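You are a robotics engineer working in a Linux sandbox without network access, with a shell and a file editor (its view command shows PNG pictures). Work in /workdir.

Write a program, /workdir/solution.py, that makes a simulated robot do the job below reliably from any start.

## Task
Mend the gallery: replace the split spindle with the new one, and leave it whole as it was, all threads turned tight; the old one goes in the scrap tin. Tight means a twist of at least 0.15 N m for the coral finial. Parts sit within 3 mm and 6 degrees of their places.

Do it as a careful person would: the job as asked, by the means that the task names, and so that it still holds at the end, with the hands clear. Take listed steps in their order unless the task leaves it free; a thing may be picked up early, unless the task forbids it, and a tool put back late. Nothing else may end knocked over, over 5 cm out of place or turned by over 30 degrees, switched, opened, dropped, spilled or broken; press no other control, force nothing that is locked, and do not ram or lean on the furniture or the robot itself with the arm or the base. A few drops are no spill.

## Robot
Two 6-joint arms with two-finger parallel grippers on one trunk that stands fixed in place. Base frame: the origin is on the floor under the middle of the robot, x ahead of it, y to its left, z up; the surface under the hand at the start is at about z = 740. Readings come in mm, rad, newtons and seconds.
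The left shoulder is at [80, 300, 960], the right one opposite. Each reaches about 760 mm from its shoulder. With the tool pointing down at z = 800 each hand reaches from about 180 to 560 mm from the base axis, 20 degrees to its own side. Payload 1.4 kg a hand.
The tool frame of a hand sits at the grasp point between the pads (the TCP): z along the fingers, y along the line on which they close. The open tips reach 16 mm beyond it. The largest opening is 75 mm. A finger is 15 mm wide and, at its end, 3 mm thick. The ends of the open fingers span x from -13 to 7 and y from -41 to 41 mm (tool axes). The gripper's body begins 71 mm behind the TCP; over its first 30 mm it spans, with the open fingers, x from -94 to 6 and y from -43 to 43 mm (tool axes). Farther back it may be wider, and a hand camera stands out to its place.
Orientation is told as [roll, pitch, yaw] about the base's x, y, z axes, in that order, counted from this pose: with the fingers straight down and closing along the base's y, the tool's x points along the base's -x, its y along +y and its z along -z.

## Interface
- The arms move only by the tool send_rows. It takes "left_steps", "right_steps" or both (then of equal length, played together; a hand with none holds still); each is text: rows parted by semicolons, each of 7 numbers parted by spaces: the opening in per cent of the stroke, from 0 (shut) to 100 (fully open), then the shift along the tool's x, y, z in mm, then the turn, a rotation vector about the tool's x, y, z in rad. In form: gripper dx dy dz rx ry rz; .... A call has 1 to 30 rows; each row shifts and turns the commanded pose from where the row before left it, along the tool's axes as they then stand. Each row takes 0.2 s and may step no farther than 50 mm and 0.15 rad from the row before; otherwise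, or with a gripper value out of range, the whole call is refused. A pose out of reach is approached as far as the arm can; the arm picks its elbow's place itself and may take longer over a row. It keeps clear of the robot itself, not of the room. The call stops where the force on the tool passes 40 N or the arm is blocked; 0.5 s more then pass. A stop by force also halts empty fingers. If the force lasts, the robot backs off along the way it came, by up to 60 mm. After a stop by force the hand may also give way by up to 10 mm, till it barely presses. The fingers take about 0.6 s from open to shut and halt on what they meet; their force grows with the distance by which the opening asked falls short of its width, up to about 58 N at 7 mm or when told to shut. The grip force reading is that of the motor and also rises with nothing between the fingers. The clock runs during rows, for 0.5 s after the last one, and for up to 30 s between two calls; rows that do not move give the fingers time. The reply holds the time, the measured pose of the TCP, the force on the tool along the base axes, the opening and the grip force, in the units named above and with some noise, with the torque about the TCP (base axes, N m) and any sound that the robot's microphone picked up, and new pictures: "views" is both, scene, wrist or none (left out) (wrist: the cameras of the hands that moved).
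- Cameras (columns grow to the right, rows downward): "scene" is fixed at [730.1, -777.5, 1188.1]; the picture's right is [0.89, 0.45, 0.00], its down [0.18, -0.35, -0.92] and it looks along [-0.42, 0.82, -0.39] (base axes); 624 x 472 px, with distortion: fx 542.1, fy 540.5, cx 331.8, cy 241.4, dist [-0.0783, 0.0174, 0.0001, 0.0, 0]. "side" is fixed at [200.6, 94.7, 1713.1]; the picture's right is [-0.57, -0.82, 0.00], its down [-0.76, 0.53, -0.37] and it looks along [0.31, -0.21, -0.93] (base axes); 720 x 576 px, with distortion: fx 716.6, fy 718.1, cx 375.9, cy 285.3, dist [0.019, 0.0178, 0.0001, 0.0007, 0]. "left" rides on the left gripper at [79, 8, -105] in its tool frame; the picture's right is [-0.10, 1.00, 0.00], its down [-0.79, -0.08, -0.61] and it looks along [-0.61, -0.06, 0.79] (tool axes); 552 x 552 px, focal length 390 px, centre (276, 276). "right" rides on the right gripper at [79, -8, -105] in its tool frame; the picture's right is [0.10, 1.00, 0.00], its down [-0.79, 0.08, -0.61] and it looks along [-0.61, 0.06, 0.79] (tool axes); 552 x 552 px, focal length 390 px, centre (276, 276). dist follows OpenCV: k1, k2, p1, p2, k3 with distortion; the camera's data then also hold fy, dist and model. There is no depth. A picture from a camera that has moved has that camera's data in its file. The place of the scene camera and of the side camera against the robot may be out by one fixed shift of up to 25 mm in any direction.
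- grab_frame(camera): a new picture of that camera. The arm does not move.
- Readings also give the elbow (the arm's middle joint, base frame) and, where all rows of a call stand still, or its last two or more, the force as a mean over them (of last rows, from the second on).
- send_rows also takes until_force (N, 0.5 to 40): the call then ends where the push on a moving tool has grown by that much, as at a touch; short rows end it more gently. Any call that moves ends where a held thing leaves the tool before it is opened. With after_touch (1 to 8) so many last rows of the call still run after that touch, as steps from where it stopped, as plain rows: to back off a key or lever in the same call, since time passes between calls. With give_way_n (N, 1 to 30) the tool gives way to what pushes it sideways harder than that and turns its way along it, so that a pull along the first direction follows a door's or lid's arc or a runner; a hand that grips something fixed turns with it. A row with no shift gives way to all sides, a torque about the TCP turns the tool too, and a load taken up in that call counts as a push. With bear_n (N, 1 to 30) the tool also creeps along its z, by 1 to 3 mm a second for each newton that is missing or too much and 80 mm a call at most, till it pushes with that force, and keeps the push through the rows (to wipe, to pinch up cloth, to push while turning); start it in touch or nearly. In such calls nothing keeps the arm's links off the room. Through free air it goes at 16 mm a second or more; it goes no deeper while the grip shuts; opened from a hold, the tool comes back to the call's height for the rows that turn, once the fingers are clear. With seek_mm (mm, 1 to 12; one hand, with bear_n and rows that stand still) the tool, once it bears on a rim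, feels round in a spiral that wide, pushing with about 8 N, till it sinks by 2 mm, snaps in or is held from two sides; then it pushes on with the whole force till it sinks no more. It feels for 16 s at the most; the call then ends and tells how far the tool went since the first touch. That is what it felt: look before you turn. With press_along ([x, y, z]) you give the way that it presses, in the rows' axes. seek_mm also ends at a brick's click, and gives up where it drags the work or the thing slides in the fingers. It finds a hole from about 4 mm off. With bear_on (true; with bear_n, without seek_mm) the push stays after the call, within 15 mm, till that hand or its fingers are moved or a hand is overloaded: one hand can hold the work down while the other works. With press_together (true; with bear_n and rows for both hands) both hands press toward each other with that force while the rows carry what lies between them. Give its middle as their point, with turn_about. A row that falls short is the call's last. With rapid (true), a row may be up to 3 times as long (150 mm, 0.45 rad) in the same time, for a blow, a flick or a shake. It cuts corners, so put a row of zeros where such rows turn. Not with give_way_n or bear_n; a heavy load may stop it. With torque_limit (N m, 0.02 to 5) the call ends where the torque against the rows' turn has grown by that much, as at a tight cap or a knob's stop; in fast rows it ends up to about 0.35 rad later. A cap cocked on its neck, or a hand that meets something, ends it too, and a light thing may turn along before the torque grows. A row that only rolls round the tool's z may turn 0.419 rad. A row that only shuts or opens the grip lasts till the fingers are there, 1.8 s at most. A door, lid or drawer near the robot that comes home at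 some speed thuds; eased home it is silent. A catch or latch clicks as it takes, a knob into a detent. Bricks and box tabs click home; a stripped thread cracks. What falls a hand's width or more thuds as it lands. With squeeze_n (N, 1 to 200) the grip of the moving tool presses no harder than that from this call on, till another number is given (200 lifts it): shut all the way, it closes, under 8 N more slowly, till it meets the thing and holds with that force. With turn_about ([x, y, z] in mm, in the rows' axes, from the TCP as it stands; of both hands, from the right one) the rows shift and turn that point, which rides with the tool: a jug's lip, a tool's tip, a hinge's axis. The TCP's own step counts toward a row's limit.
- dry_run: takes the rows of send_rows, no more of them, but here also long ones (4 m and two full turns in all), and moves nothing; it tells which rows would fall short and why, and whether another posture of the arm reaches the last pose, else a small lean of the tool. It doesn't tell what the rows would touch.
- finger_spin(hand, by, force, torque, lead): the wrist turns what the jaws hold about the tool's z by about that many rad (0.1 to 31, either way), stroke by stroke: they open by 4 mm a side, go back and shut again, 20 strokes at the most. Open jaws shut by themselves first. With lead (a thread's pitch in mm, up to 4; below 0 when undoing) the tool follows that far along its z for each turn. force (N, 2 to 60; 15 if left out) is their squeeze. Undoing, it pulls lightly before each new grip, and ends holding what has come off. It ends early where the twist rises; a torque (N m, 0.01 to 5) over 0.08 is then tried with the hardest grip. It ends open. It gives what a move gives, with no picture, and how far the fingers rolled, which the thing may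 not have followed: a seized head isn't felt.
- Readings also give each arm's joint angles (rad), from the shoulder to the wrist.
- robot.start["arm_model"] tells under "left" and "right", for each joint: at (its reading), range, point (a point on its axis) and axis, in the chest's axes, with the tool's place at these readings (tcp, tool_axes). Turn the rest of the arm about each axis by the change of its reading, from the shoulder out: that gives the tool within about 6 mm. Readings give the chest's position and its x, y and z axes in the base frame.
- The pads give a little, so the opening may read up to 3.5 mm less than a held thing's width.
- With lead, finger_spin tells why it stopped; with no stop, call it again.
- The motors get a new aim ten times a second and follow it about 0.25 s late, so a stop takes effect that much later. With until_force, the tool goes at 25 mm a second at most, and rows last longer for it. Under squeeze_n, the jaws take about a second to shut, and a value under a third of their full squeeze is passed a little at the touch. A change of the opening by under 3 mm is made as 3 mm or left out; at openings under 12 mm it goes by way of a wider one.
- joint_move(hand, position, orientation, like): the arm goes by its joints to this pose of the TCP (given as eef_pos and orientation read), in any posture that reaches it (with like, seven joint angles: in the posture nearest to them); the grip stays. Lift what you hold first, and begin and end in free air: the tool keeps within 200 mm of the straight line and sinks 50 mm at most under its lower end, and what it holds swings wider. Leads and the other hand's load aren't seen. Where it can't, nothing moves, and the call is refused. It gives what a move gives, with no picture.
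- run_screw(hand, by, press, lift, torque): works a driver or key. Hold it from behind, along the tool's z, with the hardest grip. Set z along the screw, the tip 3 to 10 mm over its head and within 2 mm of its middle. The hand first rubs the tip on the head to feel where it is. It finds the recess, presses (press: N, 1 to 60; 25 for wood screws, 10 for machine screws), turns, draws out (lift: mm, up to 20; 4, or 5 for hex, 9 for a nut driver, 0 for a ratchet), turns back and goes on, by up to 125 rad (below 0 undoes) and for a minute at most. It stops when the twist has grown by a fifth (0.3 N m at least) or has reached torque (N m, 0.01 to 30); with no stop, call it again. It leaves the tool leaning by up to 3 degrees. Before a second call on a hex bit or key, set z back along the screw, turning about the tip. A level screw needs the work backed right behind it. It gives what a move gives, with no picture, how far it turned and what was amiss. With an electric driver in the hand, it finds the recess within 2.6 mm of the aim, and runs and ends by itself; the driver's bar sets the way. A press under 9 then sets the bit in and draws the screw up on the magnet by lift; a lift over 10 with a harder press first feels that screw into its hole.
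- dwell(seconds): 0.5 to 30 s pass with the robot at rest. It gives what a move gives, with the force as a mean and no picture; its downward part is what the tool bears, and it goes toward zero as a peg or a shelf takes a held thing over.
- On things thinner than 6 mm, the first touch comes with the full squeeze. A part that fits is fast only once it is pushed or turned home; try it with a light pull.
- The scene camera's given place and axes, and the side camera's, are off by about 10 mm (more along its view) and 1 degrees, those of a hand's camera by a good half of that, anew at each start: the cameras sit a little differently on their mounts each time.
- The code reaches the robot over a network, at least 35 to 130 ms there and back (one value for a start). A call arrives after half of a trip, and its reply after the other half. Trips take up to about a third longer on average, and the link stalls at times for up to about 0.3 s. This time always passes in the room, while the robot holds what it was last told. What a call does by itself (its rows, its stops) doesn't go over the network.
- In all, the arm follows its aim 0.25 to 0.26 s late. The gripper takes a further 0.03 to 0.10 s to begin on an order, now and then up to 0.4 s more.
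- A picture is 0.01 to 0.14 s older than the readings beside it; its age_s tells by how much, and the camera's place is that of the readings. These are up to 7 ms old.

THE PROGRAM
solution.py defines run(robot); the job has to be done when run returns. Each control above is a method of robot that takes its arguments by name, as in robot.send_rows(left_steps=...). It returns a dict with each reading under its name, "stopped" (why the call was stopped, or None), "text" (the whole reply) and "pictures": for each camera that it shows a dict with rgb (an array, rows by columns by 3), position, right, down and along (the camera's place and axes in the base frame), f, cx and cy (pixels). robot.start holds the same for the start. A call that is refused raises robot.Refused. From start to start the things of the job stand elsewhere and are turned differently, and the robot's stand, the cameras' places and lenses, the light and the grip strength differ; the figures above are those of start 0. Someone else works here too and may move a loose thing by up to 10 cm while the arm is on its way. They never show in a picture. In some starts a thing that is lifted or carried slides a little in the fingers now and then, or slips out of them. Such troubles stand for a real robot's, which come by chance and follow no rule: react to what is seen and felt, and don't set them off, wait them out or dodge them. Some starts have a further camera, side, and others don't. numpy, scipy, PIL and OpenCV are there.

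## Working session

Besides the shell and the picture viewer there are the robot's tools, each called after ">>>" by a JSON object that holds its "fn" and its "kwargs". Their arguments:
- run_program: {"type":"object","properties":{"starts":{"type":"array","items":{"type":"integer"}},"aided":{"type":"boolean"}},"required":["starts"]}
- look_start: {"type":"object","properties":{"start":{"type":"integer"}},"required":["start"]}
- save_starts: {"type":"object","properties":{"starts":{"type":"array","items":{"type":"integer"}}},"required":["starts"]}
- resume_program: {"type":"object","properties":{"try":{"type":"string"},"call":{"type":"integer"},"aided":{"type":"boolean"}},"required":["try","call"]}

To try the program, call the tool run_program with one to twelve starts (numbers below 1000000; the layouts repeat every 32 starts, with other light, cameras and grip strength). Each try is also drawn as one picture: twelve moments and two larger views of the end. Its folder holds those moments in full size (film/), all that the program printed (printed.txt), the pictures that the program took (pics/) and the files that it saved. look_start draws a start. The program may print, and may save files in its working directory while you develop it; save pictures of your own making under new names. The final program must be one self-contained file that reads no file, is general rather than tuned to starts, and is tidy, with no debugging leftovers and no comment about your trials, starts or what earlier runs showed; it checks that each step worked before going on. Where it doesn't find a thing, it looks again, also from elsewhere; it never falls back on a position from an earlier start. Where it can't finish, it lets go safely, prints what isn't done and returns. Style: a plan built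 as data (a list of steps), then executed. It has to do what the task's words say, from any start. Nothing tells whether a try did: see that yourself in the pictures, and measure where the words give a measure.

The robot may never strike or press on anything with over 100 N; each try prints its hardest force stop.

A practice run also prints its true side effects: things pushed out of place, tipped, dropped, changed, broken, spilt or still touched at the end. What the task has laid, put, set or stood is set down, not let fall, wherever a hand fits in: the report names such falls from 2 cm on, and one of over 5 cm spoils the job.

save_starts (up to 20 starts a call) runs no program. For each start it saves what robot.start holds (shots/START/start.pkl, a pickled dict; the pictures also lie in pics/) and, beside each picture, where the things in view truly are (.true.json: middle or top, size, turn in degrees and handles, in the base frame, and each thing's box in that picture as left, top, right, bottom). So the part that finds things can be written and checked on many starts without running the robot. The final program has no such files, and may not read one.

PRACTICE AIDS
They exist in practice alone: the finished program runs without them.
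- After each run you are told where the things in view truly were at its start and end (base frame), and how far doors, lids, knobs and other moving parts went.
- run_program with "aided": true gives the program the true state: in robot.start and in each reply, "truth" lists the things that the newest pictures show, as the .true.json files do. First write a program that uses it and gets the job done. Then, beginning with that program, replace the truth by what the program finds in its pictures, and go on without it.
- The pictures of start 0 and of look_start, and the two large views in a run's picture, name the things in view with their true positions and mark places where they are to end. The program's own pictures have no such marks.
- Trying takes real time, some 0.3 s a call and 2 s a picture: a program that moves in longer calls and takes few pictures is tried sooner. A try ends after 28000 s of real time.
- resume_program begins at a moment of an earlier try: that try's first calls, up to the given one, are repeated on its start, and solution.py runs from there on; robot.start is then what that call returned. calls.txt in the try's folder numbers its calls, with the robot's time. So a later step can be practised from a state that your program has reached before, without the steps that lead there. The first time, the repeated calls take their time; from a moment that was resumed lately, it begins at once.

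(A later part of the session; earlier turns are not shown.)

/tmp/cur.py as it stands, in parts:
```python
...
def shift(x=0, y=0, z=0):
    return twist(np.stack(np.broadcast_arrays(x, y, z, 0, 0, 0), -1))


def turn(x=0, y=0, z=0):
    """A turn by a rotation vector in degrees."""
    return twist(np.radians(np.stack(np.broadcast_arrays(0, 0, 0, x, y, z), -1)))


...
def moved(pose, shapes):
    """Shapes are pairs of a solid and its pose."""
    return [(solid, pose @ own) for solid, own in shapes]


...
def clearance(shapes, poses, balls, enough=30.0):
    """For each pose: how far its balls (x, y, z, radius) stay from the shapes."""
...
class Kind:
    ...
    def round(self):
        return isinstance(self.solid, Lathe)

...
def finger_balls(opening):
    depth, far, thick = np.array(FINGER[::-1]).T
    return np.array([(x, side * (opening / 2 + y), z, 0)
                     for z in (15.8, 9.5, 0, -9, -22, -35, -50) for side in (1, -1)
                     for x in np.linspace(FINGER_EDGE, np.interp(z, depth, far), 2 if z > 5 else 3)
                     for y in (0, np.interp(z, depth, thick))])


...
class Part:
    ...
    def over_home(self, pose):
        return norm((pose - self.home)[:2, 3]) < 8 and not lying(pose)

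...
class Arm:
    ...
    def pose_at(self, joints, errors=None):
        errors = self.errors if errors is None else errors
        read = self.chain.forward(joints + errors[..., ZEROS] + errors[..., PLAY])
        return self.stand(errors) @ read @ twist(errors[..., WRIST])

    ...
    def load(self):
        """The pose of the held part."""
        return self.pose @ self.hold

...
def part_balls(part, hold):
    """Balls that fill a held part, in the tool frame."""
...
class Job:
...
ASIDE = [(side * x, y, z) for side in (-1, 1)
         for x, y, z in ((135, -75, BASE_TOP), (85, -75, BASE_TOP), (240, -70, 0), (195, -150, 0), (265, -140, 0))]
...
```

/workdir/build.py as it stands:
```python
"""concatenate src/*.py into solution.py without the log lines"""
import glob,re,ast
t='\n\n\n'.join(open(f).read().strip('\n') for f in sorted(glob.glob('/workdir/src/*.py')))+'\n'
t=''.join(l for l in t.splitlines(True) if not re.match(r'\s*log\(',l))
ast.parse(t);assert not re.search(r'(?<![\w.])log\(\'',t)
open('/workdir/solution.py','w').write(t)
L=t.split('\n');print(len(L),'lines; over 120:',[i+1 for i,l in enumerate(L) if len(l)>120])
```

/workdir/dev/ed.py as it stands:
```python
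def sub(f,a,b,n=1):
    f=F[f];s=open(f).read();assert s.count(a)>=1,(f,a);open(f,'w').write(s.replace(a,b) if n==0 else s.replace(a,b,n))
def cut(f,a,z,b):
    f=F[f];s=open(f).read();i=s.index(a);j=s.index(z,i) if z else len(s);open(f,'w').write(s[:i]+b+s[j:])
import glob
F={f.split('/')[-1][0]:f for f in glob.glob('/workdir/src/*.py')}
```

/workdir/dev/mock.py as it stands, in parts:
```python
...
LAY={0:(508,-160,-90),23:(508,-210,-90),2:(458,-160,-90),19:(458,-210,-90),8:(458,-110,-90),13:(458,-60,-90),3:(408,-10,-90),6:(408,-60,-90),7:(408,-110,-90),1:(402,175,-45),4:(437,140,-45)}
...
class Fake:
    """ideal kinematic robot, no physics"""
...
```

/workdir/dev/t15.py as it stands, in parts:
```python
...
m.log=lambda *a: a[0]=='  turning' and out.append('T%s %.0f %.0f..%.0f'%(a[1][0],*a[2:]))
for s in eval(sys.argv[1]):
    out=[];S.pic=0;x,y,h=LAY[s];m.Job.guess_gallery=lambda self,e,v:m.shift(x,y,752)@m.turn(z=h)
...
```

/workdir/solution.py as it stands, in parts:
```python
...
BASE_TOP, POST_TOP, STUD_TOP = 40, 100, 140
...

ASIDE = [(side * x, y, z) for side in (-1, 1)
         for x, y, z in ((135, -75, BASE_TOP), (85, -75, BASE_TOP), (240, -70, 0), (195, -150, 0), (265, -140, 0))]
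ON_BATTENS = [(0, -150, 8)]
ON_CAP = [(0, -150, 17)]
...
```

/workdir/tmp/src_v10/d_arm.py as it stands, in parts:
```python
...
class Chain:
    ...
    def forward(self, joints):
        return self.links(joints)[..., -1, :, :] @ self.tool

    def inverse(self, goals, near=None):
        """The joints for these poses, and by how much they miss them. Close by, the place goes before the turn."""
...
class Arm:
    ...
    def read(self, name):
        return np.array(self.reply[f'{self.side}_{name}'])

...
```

View /workdir/tmp/pm.png

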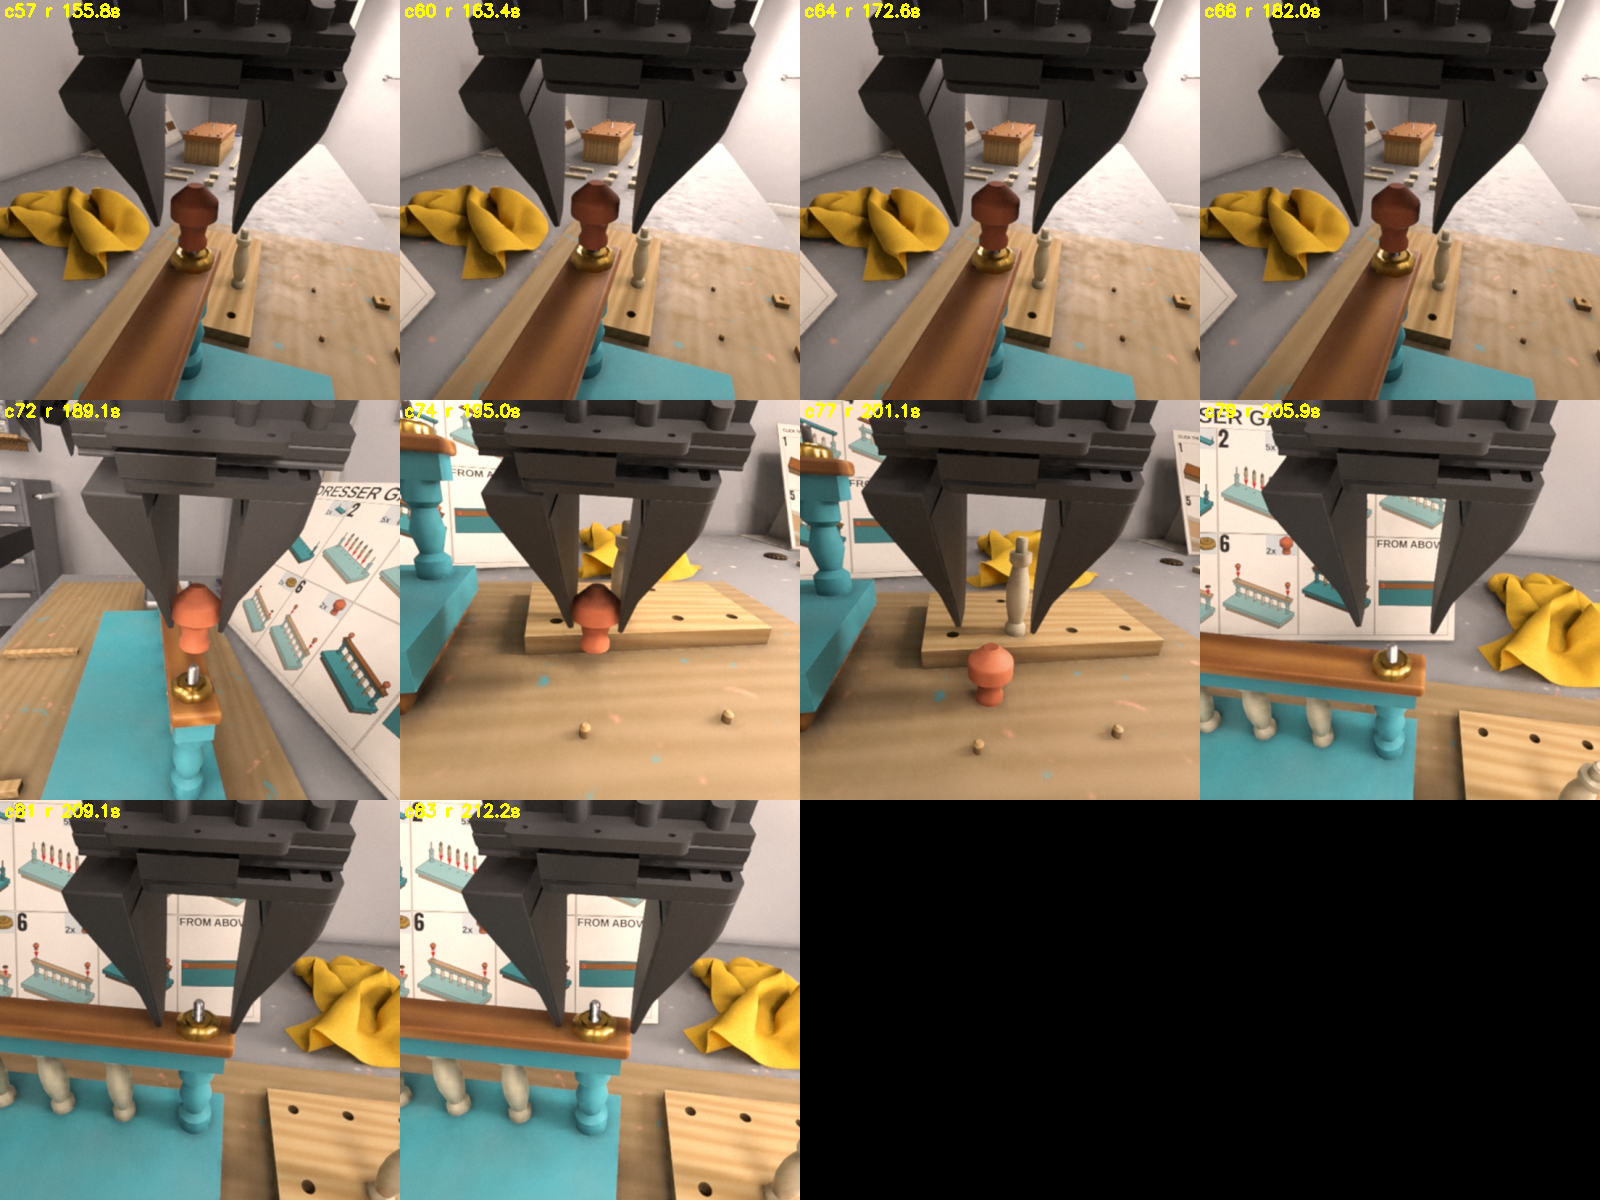

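```bash
cd /workdir/dev; export OMP_NUM_THREADS=1; sed 's/^for s in eval(sys.argv\[1\]):/#LOOP\n&/' t15.py | sed '/#LOOP/,$d' > t41.py; cat >> t41.py <<'EOF'
if sys.argv[2]=='1' and (240,-70,0) in m.ASIDE:
    m.ASIDE.remove((240,-70,0))
go=m.Arm.go
def g(s,**o):
    if s.rows and cur[0][0]!='find_gallery':
        P=s.pose_at(np.array([j for j,_ in s.rows]))
        B=np.vstack([m.HAND_BALLS,m.finger_balls(s.opening)]+([m.part_balls(s.part,s.hold)] if s.part else []))
        for n in s.scene.parts.values():
            if n.kind.round and not n.held and not n.over_home(n.pose) and cur[0][1:2]!=(n.name,):
                c=m.clearance(m.moved(n.pose,n.shapes),P,B,60).min()
                if c<near[0]: near[:]=c,f'{n.name}<{cur[0][:2]}'
    go(s,**o)
m.Arm.go=g
for s in eval(sys.argv[1]):
  for dx,dy,dz,dh in eval(sys.argv[3]):
    out=[];near=[99,0];cur=[0];S.pic=0;x,y,h=LAY[s];m.Job.guess_gallery=lambda self,e,v:m.shift(x+dx,y+dy,752+dz)@m.turn(z=h+dh)
    r=Fake(pickle.load(open(f'/workdir/shots/{s}/start.pkl','rb')));j=m.Job(r)
    try:
        for st in m.PLAN: cur[0]=st;getattr(j,st[0])(*st[1:])
    except m.Trouble as e: print('  TROUBLE',st[:2],e)
    print(s,(dx,dy,dz,dh),f'room {near[0]:.0f}',near[1],*[o for o in out if o[0]=='>'][:4],flush=True)
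EOF
D="[(0,0,0,0),(-14,8,-8,2),(-10,-10,8,-2)]"
(timeout 570 python3 t41.py "[6,7,3,13,1]" 1 "$D" > /tmp/a0.txt 2>&1 &  timeout 570 python3 t41.py "[0,2,8,19,23,4]" 1 "$D" > /tmp/a1.txt 2>&1; wait); cat /tmp/a0.txt /tmp/a1.txt
```

```text
6 (0, 0, 0, 0) room 11 right finial<('take_off', 'right collar') >60/25/0.4@87,-77 | >30/9/0.1@264,-143 | >120/9/0.4@-241,-73 | >15/9/0.3@-197,-152 |
6 (-14, 8, -8, 2) room 9 right finial<('take_off', 'rail') >45/30/0.4@87,-77 | >15/9/0.1@264,-143 | >105/4/0.4@-241,-73 | >-45/5/0.5@-137,-76 |
6 (-10, -10, 8, -2) room 13 left finial<('take_off', 'left collar') >45/30/0.4@87,-77 | >165/14/0.4@-193,-150 | >120/9/0.4@-241,-73 | >30/9/0.2@-266,-142 |
7 (0, 0, 0, 0) room 12 left finial<('take_off', 'left collar') >165/5/0.4@-192,-150 | >30/9/0.2@264,-143 | >60/20/0.3@-242,-72 | >30/9/0.3@-267,-142 |
   REACH 306 ['take_off', 'set_down', 'bring', 'travel']
   REACH 306 ['<module>', 'take_off', 'set_down']
7 (-14, 8, -8, 2) room 6 left finial<('scrap', 'split spindle') >30/-1/0.2@264,-143 | >-135/5/0.6@-83,-76 | >120/10/0.4@-242,-73 | >-45/5/0.6@-137,-76 |
7 (-10, -10, 8, -2) room 6 left finial<('scrap', 'split spindle') >165/5/0.5@-193,-150 | >15/9/0.1@264,-143 | >60/20/0.3@-242,-72 | >-180/19/0.4@-263,-140 |
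3 (0, 0, 0, 0) room 13 right finial<('take_off', 'right collar') >120/24/0.3@87,-77 | >165/5/0.2@197,-153 | >105/4/0.4@-241,-73 | >15/9/0.2@-197,-152 |
3 (-14, 8, -8, 2) room 10 right finial<('take_off', 'rail') >120/20/0.4@87,-77 | >150/10/0.1@265,-143 | >105/-1/0.4@-241,-73 | >-45/5/0.4@-137,-77 |
3 (-10, -10, 8, -2) room 2 right finial<('take_off', 'right collar') >75/20/0.4@87,-77 | >-135/5/0.4@136,-77 | >105/4/0.4@-241,-73 | >15/10/0.2@-197,-152 |
13 (0, 0, 0, 0) room 12 left finial<('take_off', 'left collar') >105/5/0.3@196,-153 | >90/9/0.3@265,-143 | >60/20/0.4@-241,-72 | >60/9/0.4@-197,-152 |
13 (-14, 8, -8, 2) room 12 left finial<('take_off', 'left collar') >90/5/0.3@265,-143 | >135/9/0.2@196,-153 | >15/20/0.4@-241,-72 | >30/9/0.3@-197,-152 |
13 (-10, -10, 8, -2) room 12 right finial<('take_off', 'right collar') >120/25/0.4@87,-77 | >135/9/0.2@196,-153 | >30/25/0.4@-241,-72 | >-30/20/0.4@-196,-152 |
1 (0, 0, 0, 0) room 8 right collar<('take_off', 'left collar') >-0/30/0.5@192,-149 | >75/29/0.5@133,-74 | >-45/0/0.4@-87,-75 | >-45/-0/0.4@83,-74 |
1 (-14, 8, -8, 2) room 9 right collar<('take_off', 'left collar') >-0/30/0.5@192,-149 | >75/29/0.5@132,-74 | >-45/-0/0.3@-88,-75 | >-45/-1/0.5@83,-74 |
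1 (-10, -10, 8, -2) room 8 right collar<('take_off', 'left collar') >-0/30/0.5@193,-149 | >75/29/0.5@133,-74 | >-90/5/0.3@-87,-76 | >-45/-1/0.4@83,-74 |
0 (0, 0, 0, 0) room 12 left finial<('take_off', 'left collar') >75/15/0.4@264,-143 | >75/9/0.4@195,-153 | >135/40/0.6@-237,-71 | >135/34/0.5@-192,-151 |
0 (-14, 8, -8, 2) room 12 left finial<('take_off', 'left collar') >60/15/0.4@264,-143 | >75/9/0.4@195,-153 | >135/35/0.6@-237,-71 | >135/29/0.5@-192,-151 |
0 (-10, -10, 8, -2) room 5 left finial<('scrap', 'split spindle') >75/15/0.4@264,-143 | >75/9/0.4@195,-153 | >135/35/0.6@-237,-71 | >135/34/0.5@-192,-151 |
2 (0, 0, 0, 0) room 3 left finial<('scrap', 'split spindle') >60/10/0.3@264,-143 | >60/9/0.3@194,-153 | >135/30/0.6@-237,-71 | >150/24/0.5@-192,-151 |
2 (-14, 8, -8, 2) room 2 left finial<('scrap', 'split spindle') >75/5/0.4@264,-143 | >45/9/0.2@194,-153 | >135/30/0.6@-237,-71 | >150/19/0.6@-192,-151 |
2 (-10, -10, 8, -2) room -0 left finial<('scrap', 'split spindle') >45/4/0.4@264,-143 | >45/9/0.2@194,-153 | >135/30/0.6@-237,-71 | >150/24/0.5@-192,-151 |
8 (0, 0, 0, 0) room 12 left finial<('take_off', 'left collar') >75/5/0.4@264,-143 | >60/9/0.2@195,-153 | >105/29/0.4@-242,-72 | >-15/25/0.4@-197,-152 |
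8 (-14, 8, -8, 2) room 13 left finial<('take_off', 'left collar') >75/5/0.3@264,-143 | >45/9/0.2@195,-153 | >60/20/0.4@-242,-72 | >-45/20/0.4@-197,-152 |
8 (-10, -10, 8, -2) room 13 left finial<('take_off', 'left collar') >75/-0/0.4@264,-143 | >150/9/0.4@-192,-150 | >105/29/0.4@-242,-72 | >150/24/0.4@-267,-143 |
19 (0, 0, 0, 0) room 13 right finial<('take_off', 'right collar') >60/10/0.4@264,-142 | >60/9/0.3@194,-153 | >135/30/0.6@-237,-71 | >135/19/0.5@-192,-151 |
19 (-14, 8, -8, 2) room 12 right finial<('take_off', 'right collar') >60/10/0.4@264,-143 | >45/9/0.3@194,-153 | >135/30/0.6@-237,-71 | >150/14/0.5@-192,-151 |
19 (-10, -10, 8, -2) room 13 left finial<('scrap', 'split spindle') >45/10/0.4@264,-142 | >45/9/0.3@194,-153 | >135/30/0.6@-237,-71 | >135/19/0.5@-192,-151 |
23 (0, 0, 0, 0) room 0 left finial<('scrap', 'split spindle') >60/20/0.4@264,-143 | >75/14/0.4@194,-153 | >135/30/0.6@-237,-71 | >135/29/0.5@-192,-152 |
23 (-14, 8, -8, 2) room 11 left finial<('scrap', 'split spindle') >60/20/0.4@264,-143 | >75/9/0.4@194,-153 | >135/30/0.6@-237,-71 | >135/24/0.5@-192,-152 |
23 (-10, -10, 8, -2) room -1 left finial<('scrap', 'split spindle') >60/20/0.4@264,-143 | >75/9/0.4@194,-153 | >135/35/0.6@-237,-71 | >135/29/0.4@-192,-151 |
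4 (0, 0, 0, 0) room 10 left finial<('take_off', 'left collar') >-0/45/0.5@192,-149 | >45/39/0.6@133,-74 | >-45/-0/0.4@-137,-75 | >-90/-0/0.4@-87,-75 |
4 (-14, 8, -8, 2) room 3 left finial<('take_off', 'left collar') >-0/35/0.4@193,-149 | >60/34/0.5@133,-74 | >-45/-0/0.5@-87,-75 | >-45/5/0.3@-137,-75 |
4 (-10, -10, 8, -2) room 10 left finial<('take_off', 'left collar') >-0/45/0.6@192,-148 | >60/34/0.4@133,-74 | >-45/-0/0.4@-137,-75 | >-90/-0/0.4@-87,-75 |
```

```bash
cd /workdir/dev; export OMP_NUM_THREADS=1; python3 - <<'EOF'
t=open('t41.py').read()
t=t.replace("""near[:]=c,f'{n.name}<{cur[0][:2]}'""","""
                    cs=[m.clearance(m.moved(n.pose,n.shapes),P,b[None],60).min() for b in B]
                    near[:]=c,f'{n.name}<{cur[0][:2]} ball {B[np.argmin(cs)].round()} {[x.name for x in traceback.extract_stack()[-4:-1]]}'""")
t=t.replace("    go(s,**o)\n","""    if s.rows:
        J=np.array([j for j,_ in s.rows]);F=s.chain.forward(J);miss=s.chain.inverse(F)[1]
        if miss.max()>1: print('  joints',J[miss.argmax()].round(2),'rows missed',(miss>1).sum(),'margin',np.minimum(J-s.chain.limits[:,0],s.chain.limits[:,1]-J).min(0).round(2))
    go(s,**o)
""")
open('t42.py','w').write(t)
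EOF
(timeout 500 python3 t42.py "[7]" 1 "[(-14,8,-8,2)]" > /tmp/a0.txt 2>&1; timeout 200 python3 t42.py "[7]" 0 "[(-14,8,-8,2)]" >> /tmp/a0.txt 2>&1 &  timeout 500 python3 t42.py "[2,23]" 0 "[(0,0,0,0),(-10,-10,8,-2)]" > /tmp/a1.txt 2>&1; wait); cat /tmp/a0.txt /tmp/a1.txt; cd ..; sed -n 111,160p src/d_arm.py
```

```text
  joints [ 0.9   0.53  1.79  0.82  1.49 -1.42] rows missed 2 margin [2.12 1.35 0.67 0.29 1.45 0.63]
   REACH 306 ['take_off', 'set_down', 'bring', 'travel']
  joints [ 0.9   0.53  1.8   0.81  1.49 -1.43] rows missed 1 margin [2.11 1.48 1.22 0.73 1.45 0.63]
   REACH 306 ['<module>', 'take_off', 'set_down']
7 (-14, 8, -8, 2) room 6 left finial<('scrap', 'split spindle') ball [  84.    0. -111.   26.] ['<module>', 'scrap', 'lay_down'] >30/-1/0.2@264,-143 | >-135/5/0.6@-83,-76 | >120/10/0.4@-242,-73 | >-45/5/0.6@-137,-76 |
  joints [ 0.9   0.53  1.79  0.82  1.49 -1.42] rows missed 2 margin [2.12 1.35 0.67 0.29 1.45 0.63]
   REACH 306 ['take_off', 'set_down', 'bring', 'travel']
  joints [ 0.9   0.53  1.8   0.81  1.49 -1.43] rows missed 1 margin [2.11 1.48 1.22 0.73 1.45 0.63]
   REACH 306 ['<module>', 'take_off', 'set_down']
7 (-14, 8, -8, 2) room 6 left finial<('scrap', 'split spindle') ball [  84.    0. -111.   26.] ['<module>', 'scrap', 'lay_down'] >30/-1/0.2@264,-143 | >-135/5/0.6@-83,-76 | >120/10/0.4@-242,-73 | >-45/5/0.6@-137,-76 |
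2 (0, 0, 0, 0) room 3 left finial<('scrap', 'split spindle') ball [  84.    0. -111.   26.] ['<module>', 'scrap', 'lay_down'] >75/25/0.3@240,-73 | >60/9/0.3@264,-143 | >135/30/0.6@-237,-71 | >150/24/0.5@-192,-151 |
2 (-10, -10, 8, -2) room -0 left finial<('scrap', 'split spindle') ball [  84.    0. -111.   26.] ['<module>', 'scrap', 'lay_down'] >75/25/0.3@240,-73 | >45/9/0.3@264,-143 | >135/30/0.6@-237,-71 | >150/24/0.5@-192,-151 |
23 (0, 0, 0, 0) room 0 left finial<('scrap', 'split spindle') ball [  84.    0. -111.   26.] ['<module>', 'scrap', 'lay_down'] >75/25/0.5@240,-73 | >60/14/0.5@264,-143 | >135/30/0.6@-237,-71 | >135/29/0.5@-192,-151 |
23 (-10, -10, 8, -2) room -1 left finial<('scrap', 'split spindle') ball [  84.    0. -111.   26.] ['<module>', 'scrap', 'lay_down'] >75/30/0.4@240,-73 | >60/14/0.4@264,-143 | >135/35/0.6@-237,-71 | >135/29/0.4@-192,-151 |
                                Rotation.from_matrix(np.transpose(model['tool_axes'])).as_rotvec()])
        upper_arm, forearm = unit(np.diff(points[1:4], axis=0))
        self.limits[2, 0] = self.rest[2] - np.arccos(upper_arm @ forearm) + 0.2

    def links(self, joints):
        angles = (joints - self.rest)[..., None, None]
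        turns = SAME + np.sin(angles) * self.screws + (1 - np.cos(angles)) * (self.screws @ self.screws)
        links = [turns[..., 0, :, :]]
        for index in range(1, 6):
            links.append(links[-1] @ turns[..., index, :, :])
        return np.stack(links, -3)

    def forward(self, joints):
        return self.links(joints)[..., -1, :, :] @ self.tool

    def inverse(self, goals, near=None):
        """The joints for these poses, and by how much they miss them. Close by, the place goes before the turn."""
        joints = np.zeros(goals.shape[:-2] + (6,)) + (self.rest if near is None else near)
        (low, high), lever = self.limits.T, 200 if near is None else 50
        if near is None:
            away = goals[..., :2, 3] - self.points[0, :2]
            joints[..., 0], joints[..., 5] = np.arctan2(away[..., 1], away[..., 0]), 0
        for _ in range(30):
            links = self.links(joints)
            pose = links[..., -1, :, :] @ self.tool
            miss = np.concatenate([(goals - pose)[..., :3, 3], lever * untwist(goals @ inv(pose))[..., 3:]], -1)
            if abs(miss).max() < 1e-4 * lever:
                break
            axes = (links[..., :3, :3] @ self.axes[..., None])[..., 0]
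            points = (links[..., :3, :3] @ self.points[..., None])[..., 0] + links[..., :3, 3]
            slope = np.concatenate([np.cross(axes, pose[..., None, :3, 3] - points), lever * axes], -1)
            slope[np.where((slope @ miss[..., None])[..., 0] < 0, joints <= low, joints >= high)] = 0
            step = np.linalg.solve(slope @ np.swapaxes(slope, -1, -2) + 25 * np.eye(6),
                                   slope @ miss[..., None])[..., 0]
            step /= np.maximum(1, abs(step).max(-1, keepdims=True) / 0.4)
            joints = np.clip(joints + step, low, high)
        return joints, norm(miss, axis=-1)


# How far the true arm may differ from its readings: the pose of its base, the zeros of its joints,
# their play, which changes as the arm moves, and the pose of the fingers on the wrist. Last comes
# the drift of the board in the gallery's frame, since the gallery stands loose on it.
BASE, ZEROS, PLAY, WRIST, DRIFT = (slice(first, first + 6) for first in range(0, 30, 6))
DOUBT = np.r_[25, 25, 6, np.radians([0.7, 0.7, 7]), np.radians([0.5, 0.6, 0.6, 4, 3, 3]),
              np.radians([0.1, 0.1, 0.15, 0.25, 0.25, 0.2]), 1, 1, 1, np.radians([0.6, 0.6, 0.6]),
              0.8, 0.8, 0.01, np.radians([0.002, 0.002, 0.3])]
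FRICTION_LAG = np.radians([0.22, 0.4, 0.35, 0.3, 0.3, 0.28])
TAKE_UP = np.radians([0.4, 0, 0, 0, 0.5, 0.5])
WRIST_POINT = (-44, 0, -190)
ROW_GRAIN = np.repeat([0.1, 0.001], 3)    # rows are played no finer than this
```

```bash
cd /workdir; export OMP_NUM_THREADS=1; cat > /tmp/e1.py <<'EOF'
from ed import *
sub('e','''ASIDE = [(side * x, y, z) for side in (-1, 1)
         for x, y, z in ((135, -75, BASE_TOP), (85, -75, BASE_TOP), (240, -70, 0), (195, -150, 0), (265, -140, 0))]
''','''# Where parts wait, in the gallery's frame: all well away from the spindle that stands in the rack.
ASIDE = ([(x, -75, BASE_TOP) for x in (-135, -85, 85, 135)]
         + [(-240, -70, 0), (-265, -140, 0), (-195, -150, 0), (195, -150, 0), (265, -140, 0)])
''')
EOF
cd dev; PYTHONPATH=. python3 /tmp/e1.py; cd ..; python3 build.py; diff solution.py tmp/solution_v10.py; cp solution.py tmp/solution_v11.py; cd dev; python3 t15.py "[6]" 0
```

```text
1982 lines; over 120: []
1924,1926c1924,1925
< # Where parts wait, in the gallery's frame: all well away from the spindle that stands in the rack.
< ASIDE = ([(x, -75, BASE_TOP) for x in (-135, -85, 85, 135)]
<          + [(-240, -70, 0), (-265, -140, 0), (-195, -150, 0), (195, -150, 0), (265, -140, 0)])
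---
> ASIDE = [(side * x, y, z) for side in (-1, 1)
>          for x, y, z in ((135, -75, BASE_TOP), (85, -75, BASE_TOP), (240, -70, 0), (195, -150, 0), (265, -140, 0))]
6 (408, -60, -90) sim 828 pics 176 cpu 24
```

```bash
cd /workdir; cmp solution.py tmp/solution_v11.py && echo "solution.py is v11"; ls runs | tail -3
```

```text
solution.py is v11
038_start468
038_start470
039_start464
```

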